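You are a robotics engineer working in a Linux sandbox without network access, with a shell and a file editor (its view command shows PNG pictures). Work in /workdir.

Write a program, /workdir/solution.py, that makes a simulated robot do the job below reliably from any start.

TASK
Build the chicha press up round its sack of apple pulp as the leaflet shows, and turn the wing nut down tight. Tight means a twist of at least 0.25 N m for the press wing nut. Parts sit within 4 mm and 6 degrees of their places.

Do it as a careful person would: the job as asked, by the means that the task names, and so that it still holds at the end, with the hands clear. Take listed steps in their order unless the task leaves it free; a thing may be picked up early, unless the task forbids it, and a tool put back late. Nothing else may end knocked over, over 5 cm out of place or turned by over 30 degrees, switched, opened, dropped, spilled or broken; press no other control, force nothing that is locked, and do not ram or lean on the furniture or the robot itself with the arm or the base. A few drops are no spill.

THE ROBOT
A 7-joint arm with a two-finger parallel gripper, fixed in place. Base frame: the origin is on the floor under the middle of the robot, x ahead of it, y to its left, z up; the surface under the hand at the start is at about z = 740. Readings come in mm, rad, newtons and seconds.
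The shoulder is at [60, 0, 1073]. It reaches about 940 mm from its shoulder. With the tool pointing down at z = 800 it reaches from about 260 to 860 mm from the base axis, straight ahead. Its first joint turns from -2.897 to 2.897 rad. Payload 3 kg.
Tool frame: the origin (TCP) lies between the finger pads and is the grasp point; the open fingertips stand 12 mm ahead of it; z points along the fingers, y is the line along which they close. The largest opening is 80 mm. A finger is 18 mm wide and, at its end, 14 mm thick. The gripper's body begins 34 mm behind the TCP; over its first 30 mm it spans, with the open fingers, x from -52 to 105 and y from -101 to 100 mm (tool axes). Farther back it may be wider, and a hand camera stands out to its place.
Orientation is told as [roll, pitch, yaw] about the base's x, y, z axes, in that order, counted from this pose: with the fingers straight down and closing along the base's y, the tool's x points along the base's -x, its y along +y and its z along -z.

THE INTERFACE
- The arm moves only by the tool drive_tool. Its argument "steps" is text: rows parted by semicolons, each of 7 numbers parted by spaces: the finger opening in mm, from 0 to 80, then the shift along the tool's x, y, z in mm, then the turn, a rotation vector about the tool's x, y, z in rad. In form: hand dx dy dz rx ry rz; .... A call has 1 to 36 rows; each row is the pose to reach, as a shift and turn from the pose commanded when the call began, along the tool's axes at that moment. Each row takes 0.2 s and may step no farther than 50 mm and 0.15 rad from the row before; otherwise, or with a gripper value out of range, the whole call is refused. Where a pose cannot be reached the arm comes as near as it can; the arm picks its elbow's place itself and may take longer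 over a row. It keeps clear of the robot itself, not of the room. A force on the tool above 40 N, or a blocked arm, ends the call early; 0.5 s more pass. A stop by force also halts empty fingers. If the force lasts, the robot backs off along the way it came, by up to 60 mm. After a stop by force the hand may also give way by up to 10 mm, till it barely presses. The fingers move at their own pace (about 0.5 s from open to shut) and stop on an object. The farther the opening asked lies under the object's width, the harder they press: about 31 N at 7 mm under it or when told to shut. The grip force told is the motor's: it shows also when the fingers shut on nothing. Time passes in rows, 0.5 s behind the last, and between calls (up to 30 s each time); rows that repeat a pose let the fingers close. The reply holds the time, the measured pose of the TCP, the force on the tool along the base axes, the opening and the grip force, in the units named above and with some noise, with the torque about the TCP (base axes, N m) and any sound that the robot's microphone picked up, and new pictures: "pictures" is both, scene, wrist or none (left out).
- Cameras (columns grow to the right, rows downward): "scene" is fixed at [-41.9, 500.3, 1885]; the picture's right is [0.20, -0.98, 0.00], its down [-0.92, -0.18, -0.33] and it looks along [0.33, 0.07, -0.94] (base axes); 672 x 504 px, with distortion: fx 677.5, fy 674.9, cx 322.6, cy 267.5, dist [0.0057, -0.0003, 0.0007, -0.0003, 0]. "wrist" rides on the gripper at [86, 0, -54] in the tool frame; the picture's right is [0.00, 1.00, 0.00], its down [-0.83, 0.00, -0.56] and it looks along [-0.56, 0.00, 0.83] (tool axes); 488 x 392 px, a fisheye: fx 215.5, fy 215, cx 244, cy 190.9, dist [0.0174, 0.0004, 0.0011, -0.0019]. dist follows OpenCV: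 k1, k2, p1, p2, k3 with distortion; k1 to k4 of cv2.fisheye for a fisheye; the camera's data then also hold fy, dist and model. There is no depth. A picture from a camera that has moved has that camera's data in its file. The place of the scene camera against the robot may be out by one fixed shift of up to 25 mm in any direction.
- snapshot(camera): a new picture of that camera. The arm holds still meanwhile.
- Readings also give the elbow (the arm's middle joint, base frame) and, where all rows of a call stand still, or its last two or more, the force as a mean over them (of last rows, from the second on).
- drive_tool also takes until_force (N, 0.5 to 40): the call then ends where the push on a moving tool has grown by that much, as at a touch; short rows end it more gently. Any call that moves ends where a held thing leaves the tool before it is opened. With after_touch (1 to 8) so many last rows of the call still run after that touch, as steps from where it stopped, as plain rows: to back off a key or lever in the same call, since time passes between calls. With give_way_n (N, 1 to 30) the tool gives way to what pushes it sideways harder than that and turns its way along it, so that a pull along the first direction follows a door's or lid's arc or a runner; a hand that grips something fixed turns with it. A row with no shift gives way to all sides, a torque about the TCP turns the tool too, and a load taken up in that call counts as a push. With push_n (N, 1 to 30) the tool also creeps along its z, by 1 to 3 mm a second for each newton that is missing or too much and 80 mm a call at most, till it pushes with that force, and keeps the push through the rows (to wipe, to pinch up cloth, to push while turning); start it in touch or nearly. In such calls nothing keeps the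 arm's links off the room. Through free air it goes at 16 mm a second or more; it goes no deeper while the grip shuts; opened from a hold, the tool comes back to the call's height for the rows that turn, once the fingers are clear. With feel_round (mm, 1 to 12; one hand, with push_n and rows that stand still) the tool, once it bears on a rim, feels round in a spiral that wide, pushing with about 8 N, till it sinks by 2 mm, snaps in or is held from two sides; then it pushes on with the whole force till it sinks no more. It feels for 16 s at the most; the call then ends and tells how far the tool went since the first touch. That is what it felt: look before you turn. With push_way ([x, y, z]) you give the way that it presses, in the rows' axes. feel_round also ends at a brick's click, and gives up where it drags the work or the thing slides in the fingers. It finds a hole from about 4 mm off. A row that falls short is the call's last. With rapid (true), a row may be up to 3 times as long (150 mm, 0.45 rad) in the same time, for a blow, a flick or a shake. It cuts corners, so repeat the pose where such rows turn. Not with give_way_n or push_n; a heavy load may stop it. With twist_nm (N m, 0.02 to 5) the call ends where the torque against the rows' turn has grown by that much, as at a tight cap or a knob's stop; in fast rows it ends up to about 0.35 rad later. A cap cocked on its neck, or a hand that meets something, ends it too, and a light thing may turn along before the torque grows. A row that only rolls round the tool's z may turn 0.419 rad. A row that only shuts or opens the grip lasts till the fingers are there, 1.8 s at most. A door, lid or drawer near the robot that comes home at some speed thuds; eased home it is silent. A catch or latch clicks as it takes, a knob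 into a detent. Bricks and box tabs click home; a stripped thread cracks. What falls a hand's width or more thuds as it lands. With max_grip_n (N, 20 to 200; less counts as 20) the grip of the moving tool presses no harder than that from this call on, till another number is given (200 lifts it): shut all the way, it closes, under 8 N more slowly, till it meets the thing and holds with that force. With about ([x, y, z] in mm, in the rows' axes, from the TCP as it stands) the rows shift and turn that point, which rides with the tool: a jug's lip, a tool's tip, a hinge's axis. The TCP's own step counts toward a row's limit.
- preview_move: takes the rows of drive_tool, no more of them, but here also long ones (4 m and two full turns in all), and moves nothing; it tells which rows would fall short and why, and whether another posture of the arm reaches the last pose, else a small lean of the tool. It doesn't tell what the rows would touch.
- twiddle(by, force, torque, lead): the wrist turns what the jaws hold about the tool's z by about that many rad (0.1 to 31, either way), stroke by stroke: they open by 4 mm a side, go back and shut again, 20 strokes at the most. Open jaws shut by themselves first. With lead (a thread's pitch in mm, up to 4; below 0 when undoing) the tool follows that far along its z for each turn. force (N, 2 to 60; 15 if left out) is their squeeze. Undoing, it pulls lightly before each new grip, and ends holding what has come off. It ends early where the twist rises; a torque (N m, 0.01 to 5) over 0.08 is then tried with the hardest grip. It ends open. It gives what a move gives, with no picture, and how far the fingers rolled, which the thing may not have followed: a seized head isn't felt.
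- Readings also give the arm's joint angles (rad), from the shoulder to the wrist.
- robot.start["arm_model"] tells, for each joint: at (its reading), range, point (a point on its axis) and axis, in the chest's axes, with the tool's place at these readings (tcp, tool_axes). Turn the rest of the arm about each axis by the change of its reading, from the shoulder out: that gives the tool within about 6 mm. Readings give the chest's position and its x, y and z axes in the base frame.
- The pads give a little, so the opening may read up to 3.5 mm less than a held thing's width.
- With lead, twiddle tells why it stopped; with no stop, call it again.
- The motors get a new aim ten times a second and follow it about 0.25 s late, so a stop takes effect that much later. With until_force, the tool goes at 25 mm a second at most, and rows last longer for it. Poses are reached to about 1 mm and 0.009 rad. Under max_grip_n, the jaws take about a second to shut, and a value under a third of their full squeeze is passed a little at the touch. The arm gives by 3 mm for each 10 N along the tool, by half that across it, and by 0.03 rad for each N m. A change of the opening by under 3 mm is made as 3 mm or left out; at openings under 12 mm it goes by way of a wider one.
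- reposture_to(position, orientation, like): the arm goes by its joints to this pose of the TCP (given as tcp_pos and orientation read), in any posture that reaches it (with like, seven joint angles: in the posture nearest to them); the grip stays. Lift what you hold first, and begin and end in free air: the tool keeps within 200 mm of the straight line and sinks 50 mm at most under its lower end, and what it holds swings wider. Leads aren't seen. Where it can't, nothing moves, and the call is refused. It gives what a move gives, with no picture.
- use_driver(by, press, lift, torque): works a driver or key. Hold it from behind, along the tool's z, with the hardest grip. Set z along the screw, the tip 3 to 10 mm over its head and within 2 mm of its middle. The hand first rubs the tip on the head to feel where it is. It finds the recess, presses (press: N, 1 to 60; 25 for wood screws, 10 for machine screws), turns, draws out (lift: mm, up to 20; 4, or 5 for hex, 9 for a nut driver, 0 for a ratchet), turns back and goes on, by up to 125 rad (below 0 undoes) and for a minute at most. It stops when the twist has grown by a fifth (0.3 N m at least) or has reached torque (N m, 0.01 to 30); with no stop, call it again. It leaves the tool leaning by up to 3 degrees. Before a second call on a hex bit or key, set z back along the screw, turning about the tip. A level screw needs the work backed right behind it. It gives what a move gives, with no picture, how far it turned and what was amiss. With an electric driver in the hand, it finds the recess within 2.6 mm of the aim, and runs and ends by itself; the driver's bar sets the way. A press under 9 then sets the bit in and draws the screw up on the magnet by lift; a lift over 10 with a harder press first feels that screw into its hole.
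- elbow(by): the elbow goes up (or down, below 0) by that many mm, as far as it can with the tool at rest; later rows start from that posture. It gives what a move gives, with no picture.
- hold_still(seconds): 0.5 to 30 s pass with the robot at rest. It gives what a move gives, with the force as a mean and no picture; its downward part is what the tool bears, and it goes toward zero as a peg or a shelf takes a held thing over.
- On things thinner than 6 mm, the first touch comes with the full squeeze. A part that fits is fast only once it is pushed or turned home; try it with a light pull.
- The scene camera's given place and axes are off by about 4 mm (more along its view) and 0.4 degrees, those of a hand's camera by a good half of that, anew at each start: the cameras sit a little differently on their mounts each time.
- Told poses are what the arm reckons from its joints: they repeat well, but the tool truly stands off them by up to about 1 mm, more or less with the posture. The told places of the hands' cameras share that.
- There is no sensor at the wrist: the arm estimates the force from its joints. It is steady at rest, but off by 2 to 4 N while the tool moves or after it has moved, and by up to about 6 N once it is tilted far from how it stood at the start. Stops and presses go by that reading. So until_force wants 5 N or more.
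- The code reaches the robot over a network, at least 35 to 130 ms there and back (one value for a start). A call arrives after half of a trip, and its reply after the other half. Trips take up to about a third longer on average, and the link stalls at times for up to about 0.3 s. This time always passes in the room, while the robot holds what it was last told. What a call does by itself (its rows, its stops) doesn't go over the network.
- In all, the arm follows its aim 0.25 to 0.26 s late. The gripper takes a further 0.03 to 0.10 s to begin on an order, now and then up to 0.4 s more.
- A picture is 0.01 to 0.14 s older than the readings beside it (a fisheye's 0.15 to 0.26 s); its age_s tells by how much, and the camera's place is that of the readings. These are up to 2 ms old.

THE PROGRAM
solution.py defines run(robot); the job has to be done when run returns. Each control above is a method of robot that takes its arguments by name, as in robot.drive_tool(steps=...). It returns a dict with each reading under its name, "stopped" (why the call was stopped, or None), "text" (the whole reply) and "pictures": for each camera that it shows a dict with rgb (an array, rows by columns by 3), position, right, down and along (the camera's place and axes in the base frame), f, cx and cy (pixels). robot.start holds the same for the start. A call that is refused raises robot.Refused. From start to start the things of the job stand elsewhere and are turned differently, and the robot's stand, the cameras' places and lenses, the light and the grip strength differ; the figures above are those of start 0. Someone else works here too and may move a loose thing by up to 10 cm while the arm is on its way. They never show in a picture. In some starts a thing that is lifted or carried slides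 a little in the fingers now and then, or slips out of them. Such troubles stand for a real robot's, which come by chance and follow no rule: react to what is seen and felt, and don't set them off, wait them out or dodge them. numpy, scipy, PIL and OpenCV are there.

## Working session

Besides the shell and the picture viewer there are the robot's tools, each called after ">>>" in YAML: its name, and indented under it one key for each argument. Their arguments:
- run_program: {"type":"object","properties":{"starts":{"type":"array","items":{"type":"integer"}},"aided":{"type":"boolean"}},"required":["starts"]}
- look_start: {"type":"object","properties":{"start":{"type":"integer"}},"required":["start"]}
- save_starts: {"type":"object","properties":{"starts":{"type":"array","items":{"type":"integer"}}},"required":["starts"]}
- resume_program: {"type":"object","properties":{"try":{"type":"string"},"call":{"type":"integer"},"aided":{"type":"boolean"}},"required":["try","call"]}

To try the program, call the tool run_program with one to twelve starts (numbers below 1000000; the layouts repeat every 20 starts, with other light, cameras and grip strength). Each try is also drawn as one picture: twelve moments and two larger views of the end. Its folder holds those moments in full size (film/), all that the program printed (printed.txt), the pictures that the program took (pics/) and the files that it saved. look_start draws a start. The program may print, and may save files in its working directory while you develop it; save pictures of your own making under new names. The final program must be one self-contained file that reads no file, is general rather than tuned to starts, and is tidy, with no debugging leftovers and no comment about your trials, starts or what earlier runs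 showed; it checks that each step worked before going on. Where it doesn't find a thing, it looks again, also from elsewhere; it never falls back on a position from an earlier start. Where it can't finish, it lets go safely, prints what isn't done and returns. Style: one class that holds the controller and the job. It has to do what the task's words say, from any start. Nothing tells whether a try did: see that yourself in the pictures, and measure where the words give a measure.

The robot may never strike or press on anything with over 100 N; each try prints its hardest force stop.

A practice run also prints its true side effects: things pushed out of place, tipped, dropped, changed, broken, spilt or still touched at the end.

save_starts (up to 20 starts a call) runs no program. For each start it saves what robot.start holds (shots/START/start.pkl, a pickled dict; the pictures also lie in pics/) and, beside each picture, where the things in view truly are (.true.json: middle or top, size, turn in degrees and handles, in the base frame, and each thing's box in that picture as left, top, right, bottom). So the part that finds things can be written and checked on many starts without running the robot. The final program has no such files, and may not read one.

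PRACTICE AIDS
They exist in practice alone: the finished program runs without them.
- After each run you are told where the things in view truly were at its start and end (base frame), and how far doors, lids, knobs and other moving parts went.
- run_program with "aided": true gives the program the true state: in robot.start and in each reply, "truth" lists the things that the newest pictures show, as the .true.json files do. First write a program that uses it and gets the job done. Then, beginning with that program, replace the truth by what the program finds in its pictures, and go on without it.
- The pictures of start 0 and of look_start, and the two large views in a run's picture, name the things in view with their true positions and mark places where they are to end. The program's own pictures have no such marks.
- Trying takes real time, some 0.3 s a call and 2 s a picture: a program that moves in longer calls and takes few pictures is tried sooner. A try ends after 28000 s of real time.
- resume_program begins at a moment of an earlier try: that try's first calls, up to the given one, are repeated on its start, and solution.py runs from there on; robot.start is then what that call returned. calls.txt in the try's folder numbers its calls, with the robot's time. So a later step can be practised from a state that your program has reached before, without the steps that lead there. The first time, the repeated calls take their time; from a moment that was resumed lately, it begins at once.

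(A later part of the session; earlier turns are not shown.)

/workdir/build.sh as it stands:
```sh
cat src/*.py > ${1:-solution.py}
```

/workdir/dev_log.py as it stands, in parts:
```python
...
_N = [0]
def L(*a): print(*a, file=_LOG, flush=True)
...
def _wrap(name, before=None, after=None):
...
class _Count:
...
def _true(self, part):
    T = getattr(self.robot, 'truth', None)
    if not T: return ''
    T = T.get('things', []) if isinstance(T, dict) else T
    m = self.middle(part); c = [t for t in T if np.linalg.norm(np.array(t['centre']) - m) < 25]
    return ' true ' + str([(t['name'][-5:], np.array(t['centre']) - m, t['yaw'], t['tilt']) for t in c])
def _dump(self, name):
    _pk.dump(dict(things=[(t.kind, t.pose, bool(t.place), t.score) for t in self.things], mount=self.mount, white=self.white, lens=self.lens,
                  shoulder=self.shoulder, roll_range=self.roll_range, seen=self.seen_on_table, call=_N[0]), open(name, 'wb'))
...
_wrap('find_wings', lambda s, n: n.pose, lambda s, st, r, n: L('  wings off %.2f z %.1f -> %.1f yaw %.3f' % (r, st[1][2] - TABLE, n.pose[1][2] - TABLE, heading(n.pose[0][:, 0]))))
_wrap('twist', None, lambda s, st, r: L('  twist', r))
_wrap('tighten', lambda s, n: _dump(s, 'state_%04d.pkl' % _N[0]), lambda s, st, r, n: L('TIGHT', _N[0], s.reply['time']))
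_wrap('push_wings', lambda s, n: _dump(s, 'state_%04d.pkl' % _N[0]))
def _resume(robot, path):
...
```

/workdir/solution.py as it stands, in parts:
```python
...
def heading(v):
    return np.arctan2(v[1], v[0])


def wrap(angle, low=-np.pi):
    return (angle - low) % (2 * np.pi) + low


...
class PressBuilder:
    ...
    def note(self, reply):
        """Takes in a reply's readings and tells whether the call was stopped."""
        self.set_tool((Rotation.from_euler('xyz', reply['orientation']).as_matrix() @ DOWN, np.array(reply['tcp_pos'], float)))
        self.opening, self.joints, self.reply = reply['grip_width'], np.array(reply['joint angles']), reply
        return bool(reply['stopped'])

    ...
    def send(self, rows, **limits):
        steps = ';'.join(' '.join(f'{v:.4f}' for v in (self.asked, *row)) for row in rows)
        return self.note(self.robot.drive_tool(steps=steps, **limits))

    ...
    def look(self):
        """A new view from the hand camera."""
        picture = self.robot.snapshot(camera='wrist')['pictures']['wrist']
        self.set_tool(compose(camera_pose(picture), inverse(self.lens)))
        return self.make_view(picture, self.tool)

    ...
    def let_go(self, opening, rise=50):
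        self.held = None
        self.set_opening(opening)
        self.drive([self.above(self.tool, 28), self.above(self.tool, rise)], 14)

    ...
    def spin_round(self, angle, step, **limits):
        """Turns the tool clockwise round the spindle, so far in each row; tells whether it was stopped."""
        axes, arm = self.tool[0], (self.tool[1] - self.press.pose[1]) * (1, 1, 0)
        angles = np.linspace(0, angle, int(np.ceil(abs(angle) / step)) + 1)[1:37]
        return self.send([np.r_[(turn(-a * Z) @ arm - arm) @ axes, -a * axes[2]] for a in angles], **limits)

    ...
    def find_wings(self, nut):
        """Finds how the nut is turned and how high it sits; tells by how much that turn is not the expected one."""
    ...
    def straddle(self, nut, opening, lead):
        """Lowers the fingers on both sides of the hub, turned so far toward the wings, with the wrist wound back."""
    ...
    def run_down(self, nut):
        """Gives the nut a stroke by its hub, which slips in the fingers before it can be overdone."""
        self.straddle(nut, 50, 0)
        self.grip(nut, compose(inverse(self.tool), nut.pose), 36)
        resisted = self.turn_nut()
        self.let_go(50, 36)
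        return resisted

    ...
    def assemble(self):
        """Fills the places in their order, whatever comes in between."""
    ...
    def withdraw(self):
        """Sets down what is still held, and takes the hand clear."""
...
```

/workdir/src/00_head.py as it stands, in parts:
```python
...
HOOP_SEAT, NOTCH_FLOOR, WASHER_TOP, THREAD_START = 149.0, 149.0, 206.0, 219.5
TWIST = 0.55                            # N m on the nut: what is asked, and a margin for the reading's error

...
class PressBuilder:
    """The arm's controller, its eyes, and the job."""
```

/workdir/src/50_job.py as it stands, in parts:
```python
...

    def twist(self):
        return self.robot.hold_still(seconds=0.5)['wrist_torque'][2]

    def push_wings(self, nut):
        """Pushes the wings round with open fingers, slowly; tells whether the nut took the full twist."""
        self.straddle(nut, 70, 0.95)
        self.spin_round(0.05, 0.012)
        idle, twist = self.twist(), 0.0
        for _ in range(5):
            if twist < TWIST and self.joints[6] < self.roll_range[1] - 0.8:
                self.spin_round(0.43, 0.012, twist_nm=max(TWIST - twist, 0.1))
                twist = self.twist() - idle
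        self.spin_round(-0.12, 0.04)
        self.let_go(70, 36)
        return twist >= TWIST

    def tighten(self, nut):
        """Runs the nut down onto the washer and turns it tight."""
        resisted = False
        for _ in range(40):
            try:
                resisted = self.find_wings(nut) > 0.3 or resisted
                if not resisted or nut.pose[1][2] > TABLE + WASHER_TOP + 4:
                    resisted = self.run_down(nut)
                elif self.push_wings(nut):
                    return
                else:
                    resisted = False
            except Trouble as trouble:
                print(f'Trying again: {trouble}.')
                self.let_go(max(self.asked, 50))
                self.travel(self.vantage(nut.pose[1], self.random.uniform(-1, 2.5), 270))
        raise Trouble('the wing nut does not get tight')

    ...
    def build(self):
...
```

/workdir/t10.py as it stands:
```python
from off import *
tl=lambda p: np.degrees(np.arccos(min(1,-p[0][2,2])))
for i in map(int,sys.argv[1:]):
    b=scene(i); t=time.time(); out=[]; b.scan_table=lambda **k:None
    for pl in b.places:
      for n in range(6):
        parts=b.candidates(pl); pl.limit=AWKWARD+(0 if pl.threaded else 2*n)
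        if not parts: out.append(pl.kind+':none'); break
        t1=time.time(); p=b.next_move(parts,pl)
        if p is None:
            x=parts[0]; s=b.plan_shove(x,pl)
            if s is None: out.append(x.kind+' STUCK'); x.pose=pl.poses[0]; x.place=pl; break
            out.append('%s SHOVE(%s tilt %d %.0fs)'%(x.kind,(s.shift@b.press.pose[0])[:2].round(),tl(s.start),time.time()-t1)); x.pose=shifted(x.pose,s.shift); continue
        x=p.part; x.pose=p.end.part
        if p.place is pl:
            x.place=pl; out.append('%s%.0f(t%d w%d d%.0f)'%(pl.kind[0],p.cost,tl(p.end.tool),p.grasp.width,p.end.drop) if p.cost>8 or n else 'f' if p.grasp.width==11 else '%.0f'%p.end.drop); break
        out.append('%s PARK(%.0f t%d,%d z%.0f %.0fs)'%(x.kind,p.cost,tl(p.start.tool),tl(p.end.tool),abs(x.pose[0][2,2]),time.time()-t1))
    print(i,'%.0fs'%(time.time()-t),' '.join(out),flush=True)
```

```bash
cd /workdir; cat o1.txt; cat runs/020_start17/printed.txt; cut -c1-200 runs/020_start17/log.txt | head -120
```

```text
3 98s 0 13 13 13 13 13 13 13 13 13 1 0 p9(t0 w18 d0) 0 0 0 nut PARK(15 t19,20 z1 0s) n0(t0 w36 d0)
9 177s 0 13 13 13 13 13 s10(t45 w11 d7) 11 stave PARK(6 t43,0 z1 14s) s5(t8 w32 d13) stave PARK(15 t29,59 z1 11s) s5(t8 w32 d13) 1 0 0 0 block SHOVE([ 10. -39.] tilt 22 66s) b4(t15 w22 d0) 0 0
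13 154s 0 13 13 13 11 13 13 13 stave PARK(13 t31,59 z1 17s) s5(t8 w32 d13) stave PARK(5 t0,0 z0 3s) stave PARK(10 t29,59 z1 12s) s5(t8 w32 d13) 1 0 plate PARK(5 t8,7 z1 4s) p5(t8 w18 d0) 0 0 0 0
14 146s 0 13 13 13 13 13 13 13 s9(t29 w32 d11) stave PARK(0 t3,0 z0 28s) stave PARK(15 t45,45 z1 12s) s5(t7 w32 d13) 1 0 0 0 0 0 0
15 105s 0 13 13 13 13 f 13 s11(t45 w11 d0) 13 13 1 0 plate SHOVE([ -0. 110.] tilt 22 13s) p9(t11 w18 d0) 0 0 0 0
16 106s 0 13 13 13 13 13 13 13 13 13 1 0 plate SHOVE([-10. -39.] tilt 45 13s) plate PARK(4 t20,19 z1 2s) p5(t8 w18 d0) 0 0 0 nut PARK(15 t20,19 z1 0s) n0(t0 w36 d0)
0 82s 0 13 13 13 13 13 13 13 f s11(t59 w32 d13) 1 0 plate PARK(1 t0,0 z1 4s) p5(t8 w18 d0) 0 0 0 0
5 117s f 13 13 13 13 13 13 13 13 stave PARK(10 t29,59 z1 12s) s5(t8 w32 d13) 1 0 0 0 0 0 0
10 107s 0 13 13 13 13 13 13 13 f stave PARK(3 t0,0 z0 10s) s13(t59 w11 d9) 1 p11(t11 w18 d0) 0 0 0 0 0
PICK nut [ 515.  -210.3  754. ]  cost 0.0 w36 open 49 tilt 0/0 drop 0 call 335 t 697.7 cpu 1
   track [-0.1  2.9  0. ] [0. 0. 0.] rate 0.65  true [('g nut', array([ 0.1, -2.6,  0. ]), -86.0, 0)]
   track [0.  0.3 0. ] [0.  0.  0.1] rate 0.68  true [('g nut', array([ 0.1, -2.8,  0. ]), -86.0, 0)]
   hold [ 0.3  0.2 -1.3] [ 0.  -1.3  0.5] rate 0.70 call 345  true [('g nut', array([-0.4, -1.4, -1.9]), -87.0, 0)]
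   held at 35.9 joints [-0.   0.3 -0.4  2.4  0.2  0.5 -2.2]
   hold [ 0.6  0.  -0.3] [0.4 0.7 0.2] rate 0.66 call 347  true []
     call 348 drive_tool stopped in row 11: the force on the tool changed by as much as was ask [] F [0.9, -0.2, -1.6]
  nut spin 2.22 False call 349 t 725.1 z 233.1 yaw -0.615 q7 0.98 F [-5.0, -2.9, 5.4] T [-0.32, 0.09, 0.05] w 35.9
   open 41 at [581.1 219.3 973.1] F [-5.0, -2.9, 5.4] call 349
   put True call 351  true []
   seat fit nut True [-0.1 -0.1 -0.4] [-0.7 -2.1 -0. ] edges 0.67 
   seated, calls 1  true [('g nut', array([-0.5,  0. , -1.7]), 144.0, 0)]
  wings off 0.00 z 218.7 -> 219.5 yaw -0.629
  nut spin 3.13 False call 358 t 745.5 z 236.3 yaw -0.618 q7 1.00 F [-2.2, -2.0, 6.3] T [-0.19, 0.27, 0.02] w 35.9
   open 50 at [579.9 220.1 976.3] F [-2.2, -2.0, 6.3] call 358
  wings off 0.00 z 218.7 -> 218.3 yaw 2.524
  nut spin 3.14 False call 368 t 767.2 z 235.2 yaw -0.616 q7 0.99 F [-4.7, -3.0, 5.5] T [-0.32, 0.03, -0.15] w 35.9
   open 50 at [580.  220.  975.2] F [-4.7, -3.0, 5.5] call 368
  wings off 0.01 z 217.3 -> 218.0 yaw -0.628
  nut spin 3.14 False call 378 t 790.5 z 234.6 yaw -0.632 q7 1.00 F [-1.3, -0.6, 8.6] T [-0.26, 0.25, -0.02] w 35.9
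   open 50 at [579.9 220.3 974.6] F [-1.3, -0.6, 8.6] call 378
  wings off 0.02 z 217.0 -> 215.9 yaw 2.527
  nut spin 3.16 False call 386 t 810.3 z 233.4 yaw -0.633 q7 1.00 F [-2.5, -3.6, 5.5] T [0.0, 0.21, -0.05] w 35.9
   open 50 at [579.9 220.1 973.4] F [-2.5, -3.6, 5.5] call 386
  wings off 0.00 z 215.0 -> 215.0 yaw -0.635
  nut spin 3.14 False call 395 t 831.0 z 232.3 yaw -0.634 q7 1.00 F [-3.2, -3.0, 4.4] T [-0.37, 0.19, -0.12] w 35.9
   open 50 at [579.3 220.5 972.3] F [-3.2, -3.0, 4.4] call 395
  wings off 0.01 z 213.9 -> 214.5 yaw 2.521
  nut spin 3.16 False call 404 t 851.8 z 231.0 yaw -0.644 q7 1.01 F [-3.0, -3.6, 4.6] T [0.0, 0.27, 0.09] w 35.9
   open 50 at [579.5 220.4 971. ] F [-3.0, -3.6, 4.6] call 404
  wings off 0.01 z 213.6 -> 213.2 yaw -0.656
  nut spin 3.12 False call 412 t 871.3 z 230.8 yaw -0.632 q7 0.99 F [-2.1, -3.2, 6.0] T [-0.01, 0.21, -0.09] w 35.9
   open 50 at [579.8 220.3 970.8] F [-2.1, -3.2, 6.0] call 412
  wings off 0.00 z 212.1 -> 212.5 yaw 2.514
  nut spin 3.15 False call 420 t 891.1 z 229.1 yaw -0.640 q7 1.00 F [-1.6, -2.2, 5.7] T [-0.33, 0.6, 0.0] w 35.9
   open 50 at [579.6 220.2 969.1] F [-1.6, -2.2, 5.7] call 420
  wings off 0.01 z 211.4 -> 211.0 yaw -0.653
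  nut spin 3.13 False call 428 t 910.9 z 228.3 yaw -0.644 q7 1.00 F [-4.0, -1.8, 7.8] T [-0.55, 0.38, -0.08] w 35.9
   open 50 at [579.6 220.5 968.3] F [-4.0, -1.8, 7.8] call 428
  wings off 0.00 z 210.1 -> 210.6 yaw 2.497
  nut spin 3.14 False call 436 t 931.1 z 227.8 yaw -0.640 q7 1.00 F [-4.2, -3.2, 7.9] T [-0.44, 0.51, -0.04] w 35.9
   open 50 at [579.4 220.2 967.8] F [-4.2, -3.2, 7.9] call 436
  wings off 0.01 z 209.6 -> 210.3 yaw -0.644
  nut spin 3.14 False call 444 t 951.6 z 227.4 yaw -0.640 q7 1.00 F [-0.2, -5.3, 3.5] T [0.12, 0.24, 0.03] w 35.9
   open 50 at [579.4 220.2 967.4] F [-0.2, -5.3, 3.5] call 444
  wings off 0.03 z 208.9 -> 208.3 yaw 2.478
     call 452 drive_tool stopped in row 13: the torque grew by the amount asked; the commanded  [] F [1.9, 0.2, 0.6]
  nut spin 3.12 True call 452 t 969.6 z 226.3 yaw 1.075 q7 -0.70 F [1.9, 0.2, 0.6] T [-0.26, 0.18, -0.45] w 35.7
   open 50 at [579.8 220.2 966.3] F [1.9, 0.2, 0.6] call 452
  wings off 0.11 z 207.7 -> 208.2 yaw 1.183
  nut spin 0.05 False call 459 t 981.8 z 226.3 yaw -2.955 q7 -2.94 F [-0.2, -0.7, -0.6] T [-0.01, 0.1, -0.08] w 69.8
  twist -0.09
     call 461 drive_tool stopped in row 21: the torque grew by the amount asked; the commanded  [] F [1.2, -0.8, 0.1]
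  nut spin 0.43 True call 461 t 988.2 z 226.4 yaw 3.117 q7 -2.73 F [1.2, -0.8, 0.1] T [0.07, 0.16, -0.17] w 69.8
  twist -0.12
     call 463 drive_tool stopped in row 6: the torque grew by the amount asked; the commanded p [] F [0.2, -0.6, 0.6]
  nut spin 0.43 True call 463 t 991.4 z 226.4 yaw 3.087 q7 -2.70 F [0.2, -0.6, 0.6] T [-0.03, 0.11, -0.05] w 69.8
  twist -0.06
     call 465 drive_tool stopped in row 3: the torque grew by the amount asked; the commanded p [] F [-0.9, -1.4, -0.7]
  nut spin 0.43 True call 465 t 993.8 z 226.4 yaw 3.079 q7 -2.69 F [-0.9, -1.4, -0.7] T [0.15, -0.14, -0.07] w 69.8
  twist -0.05
     call 467 drive_tool stopped in row 4: the torque grew by the amount asked; the commanded p [] F [-0.3, -1.2, -1.0]
  nut spin 0.43 True call 467 t 996.1 z 226.4 yaw 3.070 q7 -2.68 F [-0.3, -1.2, -1.0] T [-0.01, 0.08, -0.05] w 69.8
  twist -0.08
     call 469 drive_tool stopped in row 3: the torque grew by the amount asked; the commanded p [] F [0.9, -1.3, -0.3]
  nut spin 0.43 True call 469 t 998.5 z 226.4 yaw 3.061 q7 -2.67 F [0.9, -1.3, -0.3] T [0.08, 0.11, -0.07] w 69.8
  twist -0.09
  nut spin -0.12 False call 471 t 1000.7 z 226.4 yaw -3.105 q7 -2.79 F [0.0, -0.7, -0.8] T [0.01, 0.06, -0.17] w 69.8
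   open 70 at [580.  220.7 966.4] F [0.0, -0.7, -0.8] call 471
  wings off 0.07 z 208.2 -> 208.1 yaw 1.109
     call 479 drive_tool stopped in row 2: the torque grew by the amount asked; the commanded p [] F [-1.3, -2.7, 2.8]
  nut spin 1.76 True call 479 t 1012.8 z 226.5 yaw 1.105 q7 -0.72 F [-1.3, -2.7, 2.8] T [0.19, 0.44, -0.48] w 35.9
   open 50 at [579.5 219.9 966.5] F [-1.3, -2.7, 2.8] call 479
  wings off 0.03 z 208.1 -> 209.0 yaw 1.128
  nut spin 0.05 False call 487 t 1026.0 z 227.8 yaw -3.007 q7 -2.86 F [0.1, -1.4, -0.6] T [0.12, 0.16, -0.19] w 69.9
  twist -0.19
     call 489 drive_tool stopped in row 17: the torque grew by the amount asked; the commanded  [] F [0.7, -1.2, -0.7]
  nut spin 0.43 True call 489 t 1031.0 z 227.7 yaw 3.103 q7 -2.69 F [0.7, -1.2, -0.7] T [-0.05, 0.19, 0.1] w 69.9
  twist 0.1
     call 491 drive_tool stopped in row 3: the torque grew by the amount asked; the commanded p [] F [1.5, -1.0, -0.3]
  nut spin 0.43 True call 491 t 1033.1 z 227.7 yaw 3.102 q7 -2.69 F [1.5, -1.0, -0.3] T [-0.13, 0.22, 0.03] w 69.9
  twist 0.04
     call 493 drive_tool stopped in row 3: the torque grew by the amount asked; the commanded p [] F [1.1, -0.8, -0.5]
  nut spin 0.43 True call 493 t 1035.2 z 227.7 yaw 3.098 q7 -2.69 F [1.1, -0.8, -0.5] T [-0.02, 0.28, -0.03] w 69.9
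  twist -0.02
     call 495 drive_tool stopped in row 3: the torque grew by the amount asked; the commanded p [] F [0.9, -0.3, -0.9]
  nut spin 0.43 True call 495 t 1037.4 z 227.7 yaw 3.091 q7 -2.68 F [0.9, -0.3, -0.9] T [-0.07, 0.31, -0.03] w 69.9
  twist -0.02
     call 497 drive_tool stopped in row 3: the torque grew by the amount asked; the commanded p [] F [0.8, -1.8, 0.0]
  nut spin 0.43 True call 497 t 1039.5 z 227.8 yaw 3.087 q7 -2.68 F [0.8, -1.8, 0.0] T [0.05, 0.2, -0.05] w 69.9
  twist -0.04
  nut spin -0.12 False call 499 t 1041.8 z 227.9 yaw -3.077 q7 -2.79 F [0.5, -1.1, 0.1] T [0.07, 0.18, -0.2] w 69.9
   open 70 at [580.1 220.1 967.9] F [0.5, -1.1, 0.1] call 499
  wings off 0.10 z 209.0 -> 208.8 yaw 1.032
     call 507 drive_tool stopped in row 2: the torque grew by the amount asked; the commanded p [] F [1.9, -0.4, -0.4]
  nut spin 1.66 True call 507 t 1054.2 z 226.4 yaw 0.996 q7 -0.59 F [1.9, -0.4, -0.4] T [0.41, 0.8, -0.14] w 35.2
   open 50 at [579.7 220.4 966.4] F [1.9, -0.4, -0.4] call 507
  wings off 0.18 z 208.5 -> 208.3 yaw 1.179
  nut spin 0.05 False call 514 t 1066.5 z 226.5 yaw -2.962 q7 -2.90 F [0.6, -1.3, 1.5] T [0.08, 0.22, 0.05] w 70.3
  twist 0.05
     call 516 drive_tool stopped in row 20: the torque grew by the amount asked; the commanded  [] F [0.1, -1.0, 0.4]
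  nut spin 0.43 True call 516 t 1072.9 z 226.6 yaw 3.115 q7 -2.69 F [0.1, -1.0, 0.4] T [0.09, 0.13, 0.03] w 70.3
  twist 0.04
     call 518 drive_tool stopped in row 8: the torque grew by the amount asked; the commanded p [] F [0.8, -1.0, 1.1]
  nut spin 0.43 True call 518 t 1077.2 z 226.5 yaw 3.056 q7 -2.64 F [0.8, -1.0, 1.1] T [-0.09, 0.22, 0.13] w 70.3
  twist 0.13
     call 520 drive_tool stopped in row 4: the torque grew by the amount asked; the commanded p [] F [1.0, -1.0, 0.4]
  nut spin 0.43 True call 520 t 1079.5 z 226.6 yaw 3.049 q7 -2.63 F [1.0, -1.0, 0.4] T [-0.05, 0.23, 0.1] w 70.3
  twist 0.11
     call 522 drive_tool stopped in row 3: the torque grew by the amount asked; the commanded p [] F [0.6, -0.7, 0.7]
  nut spin 0.43 True call 522 t 1081.9 z 226.6 yaw 3.044 q7 -2.62 F [0.6, -0.7, 0.7] T [-0.13, 0.2, 0.16] w 70.3
  twist 0.15
     call 524 drive_tool stopped in row 4: the torque grew by the amount asked; the commanded p [] F [0.5, -1.6, 0.7]
  nut spin 0.43 True call 524 t 1084.2 z 226.6 yaw 3.039 q7 -2.62 F [0.5, -1.6, 0.7] T [0.08, 0.19, 0.09] w 70.3
  twist 0.11
  nut spin -0.12 False call 526 t 1086.4 z 226.4 yaw -3.129 q7 -2.73 F [0.5, -0.6, 0.6] T [0.0, 0.26, -0.02] w 70.3
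   open 70 at [579.6 220.9 966.4] F [0.5, -0.6, 0.6] call 526
  wings off 0.17 z 208.3 -> 208.9 yaw 1.006
     call 536 drive_tool stopped in row 2: the torque grew by the amount asked; the commanded p [] F [0.4, -0.6, 0.7]
  nut spin 1.63 True call 536 t 1100.6 z 226.5 yaw 0.995 q7 -0.58 F [0.4, -0.6, 0.7] T [-0.1, 0.49, -0.48] w 35.5
```

```bash
cd /workdir && cut -c1-200 runs/020_start17/log.txt | sed -n '120,1000p' | grep -v "stopped in row" | grep -E "wings off|Trace|Error|Trouble|curve|TIGHT|!!|File" | head -70; tail -5 runs/020_start17/log.txt | cut -c1-200; tail -3 runs/020_start17/calls.txt; sed -n '455,475p' runs/020_start17/calls.txt | cut -c1-200
```

```text
  wings off 0.14 z 208.8 -> 208.6 yaw 1.130
  wings off 0.05 z 208.6 -> 208.6 yaw 1.083
  wings off 0.11 z 208.5 -> 208.5 yaw 1.172
  wings off 0.12 z 208.5 -> 208.2 yaw 1.053
  wings off 0.14 z 208.1 -> 208.5 yaw 1.130
  wings off 1.46 z 208.5 -> 208.1 yaw -0.330
  wings off 1.36 z 208.1 -> 208.5 yaw 1.028
  wings off 0.03 z 208.5 -> 209.2 yaw 0.997
  wings off 0.18 z 209.0 -> 207.9 yaw 1.089
  wings off 0.10 z 207.9 -> 208.2 yaw 0.991
  wings off 0.20 z 208.2 -> 208.7 yaw 1.156
  wings off 0.11 z 208.7 -> 209.7 yaw 1.051
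  wings off 0.19 z 209.7 -> 208.2 yaw 1.197
  wings off 0.19 z 208.2 -> 208.4 yaw 1.010
  wings off 0.19 z 208.4 -> 208.3 yaw 1.131
  wings off 0.07 z 208.3 -> 208.5 yaw 1.065
  wings off 0.79 z 208.4 -> 208.6 yaw 1.838
  wings off 0.84 z 208.6 -> 208.1 yaw 0.999
  wings off 0.02 z 208.1 -> 208.1 yaw 0.976
  wings off 0.12 z 208.1 -> 208.2 yaw 1.075
  wings off 0.10 z 208.2 -> 207.9 yaw 0.977
  wings off 0.12 z 207.9 -> 208.4 yaw 1.062
  !! tighten the wing nut does not get tight | call 862
Traceback (most recent call last):
  File "solution.py", line 1737, in run
  File "solution.py", line 1654, in g
  File "solution.py", line 1538, in tighten
    raise Trouble('the wing nut does not get tight')
<run_path>.Trouble: the wing nut does not get tight
             ~^^^^^^^^^^^^^^^
  File "solution.py", line 1538, in tighten
    raise Trouble('the wing nut does not get tight')
<run_path>.Trouble: the wing nut does not get tight

860 1631.4 s drive_tool
861 1632.4 s drive_tool
862 1633.6 s drive_tool
455 972.0 s snapshot
456 976.0 s drive_tool
457 978.2 s drive_tool
458 980.2 s drive_tool
459 981.8 s drive_tool
460 982.8 s hold_still
461 988.2 s drive_tool
462 989.3 s hold_still
463 991.4 s drive_tool
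464 992.5 s hold_still
465 993.8 s drive_tool
466 994.9 s hold_still
467 996.1 s drive_tool
468 997.2 s hold_still
469 998.5 s drive_tool
470 999.5 s hold_still
471 1000.7 s drive_tool
472 1001.7 s drive_tool
473 1002.8 s drive_tool
474 1002.9 s snapshot
475 1007.1 s drive_tool
```

View /workdir/runs/020_start17/film.png

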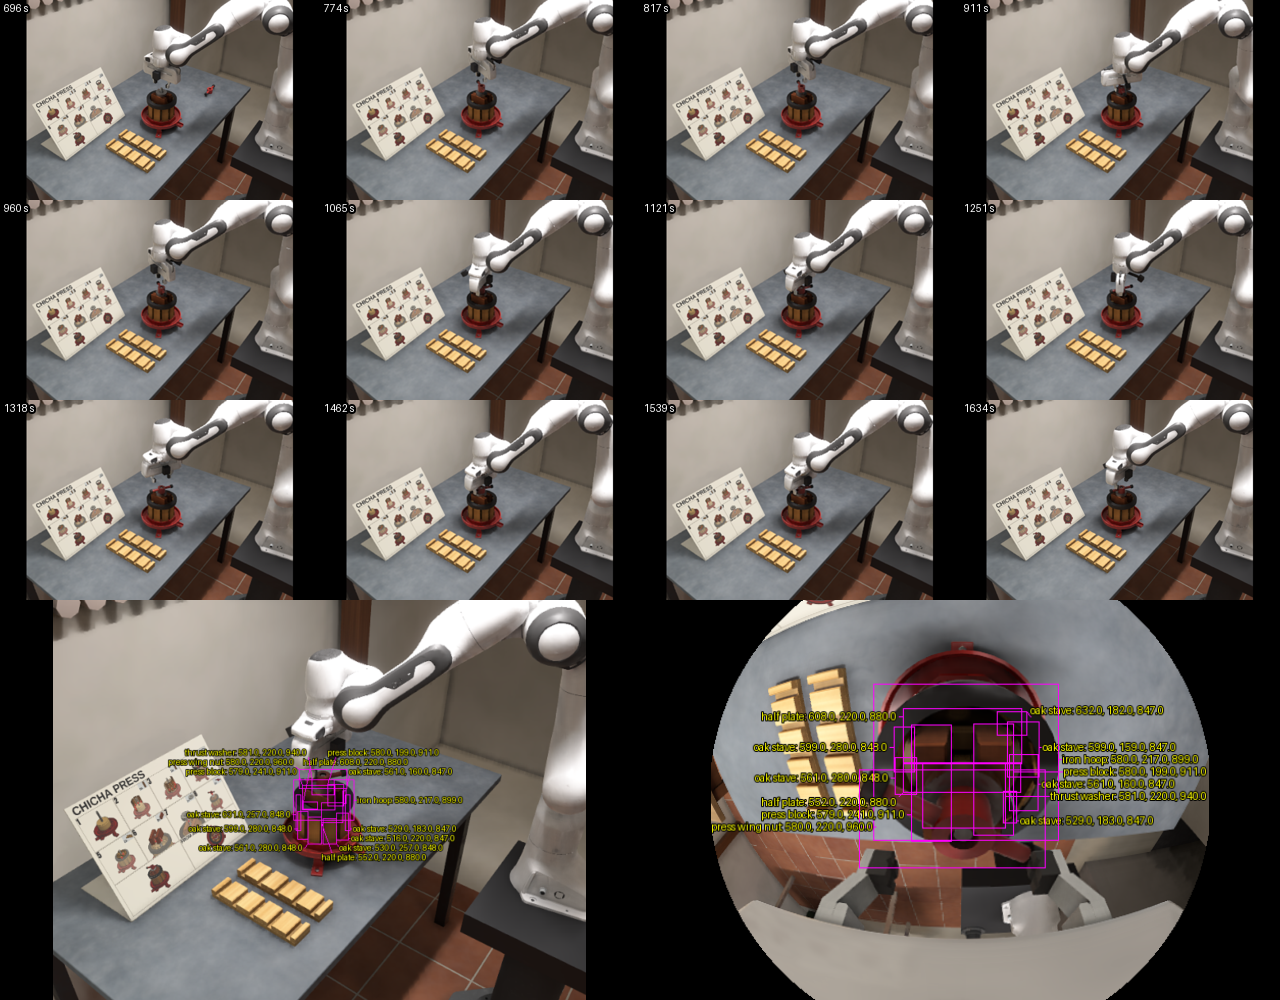

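```bash
cd /workdir
cat > dev_nut.py <<'E'

def run(robot):
    try:
        b = _resume(_Count(robot), '/workdir/runs/017_start17/state_0334.pkl')
        b.assemble()
        nut = next(t for t in b.things if t.kind == 'nut')
        for k in range(16):
            b.find_wings(nut)
            if b.run_down(nut): break
        L('---- curve')
        b.find_wings(nut)
        b.straddle(nut, 70, 0.95)
        y0 = heading(-b.tool[0][:, 0]); cmd = 0
        for k in range(90):
            a = 0.04 if k < 3 else 0.02
            b.send([np.r_[0, 0, 0, 0, 0, a / 2], np.r_[0, 0, 0, 0, 0, a]]); cmd += a
            r = b.reply; m = wrap(y0 - heading(-b.tool[0][:, 0]))
            h = b.robot.hold_still(seconds=0.5); b.note(h); m2 = wrap(y0 - heading(-b.tool[0][:, 0]))
            L('cmd %.3f meas %.3f %.3f' % (cmd, m, m2), 'T', r['wrist_torque'], h['wrist_torque'], 'F', h['contact_force'], 'w', b.opening, 'z %.1f' % b.tool[1][2], _N[0])
            if k % 10 == 9: b.look(); L(_true(b, nut))
            if abs(h['wrist_torque'][2]) > 2.6: break
        b.spin_round(-0.2, 0.04); b.let_go(70, 36); b.find_wings(nut); b.withdraw()
    except Exception:
        L(_tb.format_exc())
E
bash build.sh && cat dev_log.py dev_nut.py >> solution.py; (export OMP_NUM_THREADS=1 OPENBLAS_NUM_THREADS=1; NOBUILD=1 nohup python t10.py 1 2 4 6 7 8 11 12 18 19 > o2.txt 2>&1 &)
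```

```text
(no output)
```

>>> resume_program:
  try: "017_start17"
  call: 334
  aided: true

```text
start 17: the program ran to its end; ended at 1069 s after 215 calls; force stops 0; side effects: none; picture: runs/021_start17/film.png
truly, at the start (base frame, mm): oak stave middle [614.0, 589.0, 797.0], turned 133.0 degrees; oak stave middle [713.0, 433.0, 797.0], turned -136.0 degrees; oak stave middle [453.0, 132.0, 797.0], turned -133.0 degrees; oak stave middle [422.0, 244.0, 797.0], turned -12.0 degrees; oak stave middle [670.0, 595.0, 797.0], turned 113.0 degrees; oak stave middle [719.0, 323.0, 797.0], turned 76.0 degrees; oak stave middle [475.0, 328.0, 797.0], turned -74.0 degrees; oak stave middle [708.0, 532.0, 797.0], turned -31.0 degrees; oak stave middle [371.0, 480.0, 797.0], turned 67.0 degrees; oak stave middle [733.0, 256.0, 797.0], turned -11.0 degrees; iron hoop middle [682.0, -218.0, 749.0], turned 20.0 degrees; half plate middle [432.0, 16.0, 755.0], turned 21.0 degrees; press block middle [704.0, 134.0, 762.0], turned 127.0 degrees; half plate middle [381.0, -256.0, 755.0], turned 118.0 degrees; press block middle [740.0, -40.0, 762.0], turned -40.0 degrees; thrust washer middle [377.0, 177.0, 746.0], turned -37.0 degrees
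truly, at the end (base frame, mm): oak stave middle [561.0, 160.0, 847.0], turned 161.0 degrees; oak stave middle [530.0, 257.0, 848.0], turned -126.0 degrees; oak stave middle [599.0, 280.0, 848.0], turned -18.0 degrees; oak stave middle [599.0, 159.0, 847.0], turned -162.0 degrees; oak stave middle [632.0, 182.0, 847.0], turned 54.0 degrees; oak stave middle [561.0, 280.0, 848.0], turned -162.0 degrees; oak stave middle [529.0, 183.0, 847.0], turned -54.0 degrees; oak stave middle [516.0, 220.0, 847.0], turned -90.0 degrees; oak stave middle [631.0, 257.0, 848.0], turned 126.0 degrees; iron hoop middle [580.0, 217.0, 899.0], turned 60.0 degrees; half plate middle [552.0, 220.0, 880.0], turned 90.0 degrees; press block middle [579.0, 241.0, 911.0], turned 91.0 degrees; half plate middle [608.0, 220.0, 880.0], turned -90.0 degrees; press block middle [580.0, 200.0, 911.0], turned -89.0 degrees; thrust washer middle [581.0, 220.0, 940.0], turned 46.0 degrees; press wing nut middle [580.0, 220.0, 960.0], turned -146.0 degrees
```

```bash
cd /workdir; cat o2.txt; sed -n '/---- curve/,$p' runs/021_start17/log.txt | cut -c1-170; grep -B4 -e "---- curve" runs/021_start17/log.txt | cut -c1-170
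```

```text
1 88s 0 13 13 13 13 13 13 s10(t30 w32 d11) 13 13 1 0 0 0 0 0 0
2 88s 0 13 13 13 13 13 s8(t29 w32 d11) s9(t45 w11 d0) 13 13 1 0 0 0 block PARK(2 t0,0 z1 4s) b1(t0 w22 d0) 0 0
4 98s 0 13 13 13 13 13 13 13 13 13 1 0 0 0 0 0 0
6 101s 0 13 13 13 13 13 13 13 13 13 1 0 0 0 0 0 0
7 83s 0 13 13 13 13 13 13 f 13 13 1 p11(t0 w18 d0) 0 0 0 0 0
8 83s 0 13 13 13 11 f 11 13 13 13 1 0 0 0 0 w10(t30 w56 d0) nut PARK(14 t1,0 z1 0s) n0(t0 w36 d0)
11 84s 0 13 13 f 13 13 13 13 f f 1 0 plate PARK(1 t0,0 z1 4s) p5(t8 w18 d0) 0 0 0 0
---- curve
  wings off 0.08 z 208.1 -> 208.8 yaw 1.201
cmd 0.040 meas 0.040 0.040 T [-0.08, 0.07, 0.02] [-0.09, 0.08, 0.03] F [0.5, -0.3, 1.2] w 69.8 z 966.6 456
cmd 0.080 meas 0.082 0.082 T [-0.12, 0.1, 0.06] [-0.13, 0.1, 0.06] F [0.0, 0.4, 0.2] w 69.8 z 966.6 458
cmd 0.120 meas 0.120 0.120 T [-0.01, 0.17, -0.01] [-0.01, 0.17, -0.02] F [0.8, -0.8, 1.3] w 69.8 z 966.6 460
cmd 0.140 meas 0.138 0.138 T [-0.11, 0.24, -0.07] [-0.13, 0.23, -0.07] F [1.2, -0.9, 0.5] w 69.8 z 966.6 462
cmd 0.160 meas 0.160 0.160 T [-0.05, 0.26, -0.06] [-0.04, 0.27, -0.05] F [1.1, -0.8, 1.0] w 69.8 z 966.6 464
cmd 0.180 meas 0.178 0.178 T [0.02, 0.19, -0.07] [0.02, 0.2, -0.08] F [1.2, -0.5, 0.8] w 69.8 z 966.6 466
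cmd 0.200 meas 0.202 0.202 T [0.08, 0.21, 0.01] [0.07, 0.21, 0.03] F [-0.5, 0.0, 1.0] w 69.8 z 966.6 468
cmd 0.220 meas 0.215 0.215 T [-0.06, 0.2, 0.24] [-0.04, 0.18, 0.2] F [1.0, -0.6, 1.2] w 69.8 z 966.6 470
cmd 0.240 meas 0.229 0.231 T [0.17, 0.08, 0.29] [0.09, 0.1, 0.21] F [0.5, -1.9, 0.8] w 69.8 z 966.6 472
cmd 0.260 meas 0.246 0.248 T [-0.06, 0.12, 0.35] [-0.04, 0.12, 0.25] F [0.6, -0.9, 0.9] w 69.8 z 966.6 474
 true [('asher', array([  1. ,  -1.3, -22.8]), 46.0, 0), ('g nut', array([-0. , -0.3, -2.8]), -113.0, 0)]
cmd 0.280 meas 0.265 0.269 T [0.11, 0.11, 0.45] [-0.09, 0.17, 0.34] F [1.0, -1.2, 1.6] w 69.8 z 966.6 477
cmd 0.300 meas 0.283 0.286 T [0.21, 0.18, 0.43] [0.24, 0.17, 0.36] F [1.3, -1.9, 1.6] w 69.8 z 966.6 479
cmd 0.320 meas 0.300 0.304 T [0.0, 0.07, 0.6] [-0.15, 0.1, 0.51] F [0.8, -1.2, 1.1] w 69.8 z 966.6 481
cmd 0.340 meas 0.318 0.321 T [-0.12, 0.29, 0.64] [0.18, 0.19, 0.6] F [1.3, -1.5, 0.4] w 69.9 z 966.6 483
cmd 0.360 meas 0.338 0.342 T [-0.05, 0.17, 0.75] [0.24, 0.07, 0.72] F [0.4, -1.3, 0.5] w 69.9 z 966.6 485
cmd 0.380 meas 0.356 0.359 T [-0.04, 0.17, 0.72] [0.28, 0.07, 0.67] F [0.6, -2.1, 0.3] w 69.9 z 966.5 487
cmd 0.400 meas 0.373 0.377 T [0.03, 0.19, 0.89] [-0.05, 0.21, 0.77] F [0.8, -1.8, 0.9] w 69.9 z 966.5 489
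cmd 0.420 meas 0.391 0.394 T [0.16, 0.08, 0.93] [0.18, 0.08, 0.76] F [1.2, -1.7, 1.2] w 69.9 z 966.5 491
cmd 0.440 meas 0.415 0.417 T [0.04, 0.16, 0.94] [-0.3, 0.32, 0.71] F [1.3, -1.1, 1.2] w 69.9 z 966.5 493
cmd 0.460 meas 0.427 0.431 T [0.06, 0.24, 1.13] [-0.25, 0.38, 0.92] F [1.3, -1.4, 0.8] w 69.9 z 966.5 495
 true [('asher', array([  1. ,  -0.3, -22.8]), 46.0, 0), ('g nut', array([-0. , -0.3, -2.8]), -124.0, 0)]
cmd 0.480 meas 0.445 0.448 T [-0.12, 0.3, 1.03] [0.26, 0.12, 0.97] F [1.0, -2.0, -0.7] w 69.9 z 966.5 498
cmd 0.500 meas 0.464 0.468 T [-0.11, 0.28, 1.22] [-0.18, 0.34, 1.06] F [1.0, -2.4, 0.6] w 70.0 z 966.5 500
cmd 0.520 meas 0.480 0.485 T [-0.28, 0.36, 1.23] [0.3, 0.04, 1.24] F [0.6, -2.0, -0.4] w 70.0 z 966.5 502
cmd 0.540 meas 0.499 0.502 T [0.29, 0.07, 1.16] [-0.28, 0.37, 1.0] F [1.8, -1.3, 0.4] w 70.0 z 966.5 504
cmd 0.560 meas 0.516 0.520 T [-0.11, 0.24, 1.16] [-0.27, 0.33, 1.03] F [0.7, -1.3, 0.5] w 70.0 z 966.5 506
cmd 0.580 meas 0.534 0.537 T [0.3, -0.04, 1.34] [0.39, -0.09, 1.21] F [-0.3, -3.0, 0.4] w 70.0 z 966.5 508
cmd 0.600 meas 0.553 0.558 T [0.26, 0.0, 1.56] [0.02, 0.15, 1.29] F [0.8, -1.7, 0.8] w 70.0 z 966.5 510
cmd 0.620 meas 0.574 0.577 T [0.25, 0.01, 1.5] [0.05, 0.13, 1.43] F [1.2, -1.9, -0.3] w 70.0 z 966.5 512
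cmd 0.640 meas 0.590 0.595 T [0.29, -0.19, 1.73] [0.13, -0.08, 1.61] F [-0.1, -1.9, -0.3] w 70.0 z 966.6 514
cmd 0.660 meas 0.607 0.611 T [0.35, -0.25, 1.69] [0.35, -0.25, 1.54] F [-0.5, -2.4, -0.1] w 70.2 z 966.6 516
 true [('asher', array([  1. ,  -0.3, -22.8]), 46.0, 0), ('g nut', array([-0. , -0.3, -2.8]), -134.0, 0)]
cmd 0.680 meas 0.621 0.626 T [0.21, -0.08, 1.72] [-0.2, 0.23, 1.53] F [0.6, -2.3, 1.6] w 70.2 z 966.6 519
cmd 0.700 meas 0.642 0.645 T [0.39, -0.1, 1.86] [0.14, 0.09, 1.65] F [0.5, -3.0, 0.3] w 70.2 z 966.6 521
cmd 0.720 meas 0.660 0.665 T [-0.15, 0.28, 1.91] [-0.49, 0.56, 1.66] F [1.2, -1.9, 1.8] w 70.2 z 966.6 523
cmd 0.740 meas 0.676 0.679 T [0.12, -0.01, 1.94] [-0.35, 0.36, 1.76] F [0.7, -2.2, 1.9] w 70.3 z 966.6 525
cmd 0.760 meas 0.694 0.700 T [0.23, -0.09, 2.23] [0.2, -0.03, 2.0] F [0.1, -3.4, -1.1] w 70.3 z 966.6 527
cmd 0.780 meas 0.712 0.715 T [0.31, -0.14, 2.19] [-0.07, 0.18, 2.02] F [1.6, -1.9, -1.3] w 70.3 z 966.6 529
cmd 0.800 meas 0.728 0.731 T [-0.11, 0.24, 2.19] [0.42, -0.25, 2.19] F [0.5, -3.0, -1.9] w 70.3 z 966.6 531
cmd 0.820 meas 0.748 0.754 T [0.24, 0.13, 2.49] [-0.35, 0.67, 2.2] F [2.6, -2.0, 0.2] w 70.3 z 966.6 533
cmd 0.840 meas 0.766 0.769 T [0.34, 0.07, 2.55] [-0.38, 0.74, 2.27] F [2.6, -1.8, 0.9] w 70.3 z 966.6 535
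cmd 0.860 meas 0.782 0.785 T [0.05, 0.34, 2.63] [0.01, 0.38, 2.46] F [2.9, -2.1, 0.3] w 70.3 z 966.6 537
 true [('asher', array([  1. ,  -0.3, -22.8]), 46.0, 0), ('g nut', array([-0. , -0.3, -2.8]), -144.0, 0)]
cmd 0.880 meas 0.796 0.801 T [0.25, -0.02, 2.74] [-0.53, 0.74, 2.47] F [2.3, -1.7, 2.5] w 70.3 z 966.6 540
cmd 0.900 meas 0.813 0.818 T [0.38, -0.22, 2.76] [-0.42, 0.64, 2.57] F [3.2, -1.7, 2.7] w 70.3 z 966.6 542
cmd 0.920 meas 0.831 0.834 T [0.35, -0.16, 2.98] [-0.38, 0.62, 2.72] F [2.3, -2.1, 2.9] w 70.3 z 966.6 544
  nut spin -0.20 False call 545 t 1065.7 z 226.5 yaw 2.665 q7 -2.29 F [1.0, -1.6, -0.8] T [0.12, 0.21, -0.04] w 69.8
   open 70 at [579.8 220.2 966.5] F [1.0, -1.6, -0.8] call 545
  wings off 1.03 z 208.8 -> 209.0 yaw 2.228
  wings off 0.01 z 208.5 -> 209.0 yaw 2.490
     call 448 drive_tool stopped in row 14: the torque grew by the amount asked; the commanded  [] F [1.8, -0.1, -0.7]
  nut spin 3.13 True call 448 t 965.2 z 225.9 yaw 1.119 q7 -0.74 F [1.8, -0.1, -0.7] T [0.04, 0.35, -0.23] w 35.7
   open 50 at [579.8 219.9 965.9] F [1.8, -0.1, -0.7] call 448
---- curve
```

```bash
cd /workdir && export OMP_NUM_THREADS=1 OPENBLAS_NUM_THREADS=1
python - <<'E'
def sub(path, a, b):
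    s=open(path).read(); assert s.count(a)==1,(path,a,s.count(a)); open(path,'w').write(s.replace(a,b))
J='src/50_job.py'
s=open(J).read()
i,j=s.index("    def twist(self):"),s.index("    def tighten(self, nut):")
s=s[:i]+'''    def push_wings(self, nut):
        """Pushes the wings round with open fingers, in small steps; tells whether the nut took the full twist."""
        self.straddle(nut, 70, 0.95)
        idle, twists = self.reply['wrist_torque'][2], [0.0, 0.0]
        while min(twists[-2:]) < TWIST and len(twists) < 40 and self.joints[6] < self.roll_range[1] - 0.5:
            self.spin_round(0.04, 0.02)
            twists.append(self.reply['wrist_torque'][2] - idle)
        self.spin_round(-0.15, 0.04)
        self.let_go(70, 36)
        return min(twists[-2:]) >= TWIST

'''+s[j:]
s=s.replace("TABLE + WASHER_TOP + 4","TABLE + WASHER_TOP + 7")
open(J,'w').write(s)
sub('src/00_head.py',"TWIST = 0.55  ","TWIST = 0.8   ")
sub('dev_log.py',"_wrap('twist', None, lambda s, st, r: L('  twist', r))\n","")
E
cat > dev_a.py <<'E'

def run(robot):
    try:
        b = PressBuilder(_Count(robot)); b.build(); _dump(b, 'end_%04d.pkl' % _N[0]); L('END', _N[0], b.reply['time'], 'cpu %.0f' % _time.process_time())
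    except Exception:
        L(_tb.format_exc())
E
bash build.sh && cat dev_log.py dev_a.py >> solution.py && python -c "import solution"; rm -f log.txt; cat o2.txt | tail -3
```

```text
7 83s 0 13 13 13 13 13 13 f 13 13 1 p11(t0 w18 d0) 0 0 0 0 0
8 83s 0 13 13 13 11 f 11 13 13 13 1 0 0 0 0 w10(t30 w56 d0) nut PARK(14 t1,0 z1 0s) n0(t0 w36 d0)
11 84s 0 13 13 f 13 13 13 13 f f 1 0 plate PARK(1 t0,0 z1 4s) p5(t8 w18 d0) 0 0 0 0
```

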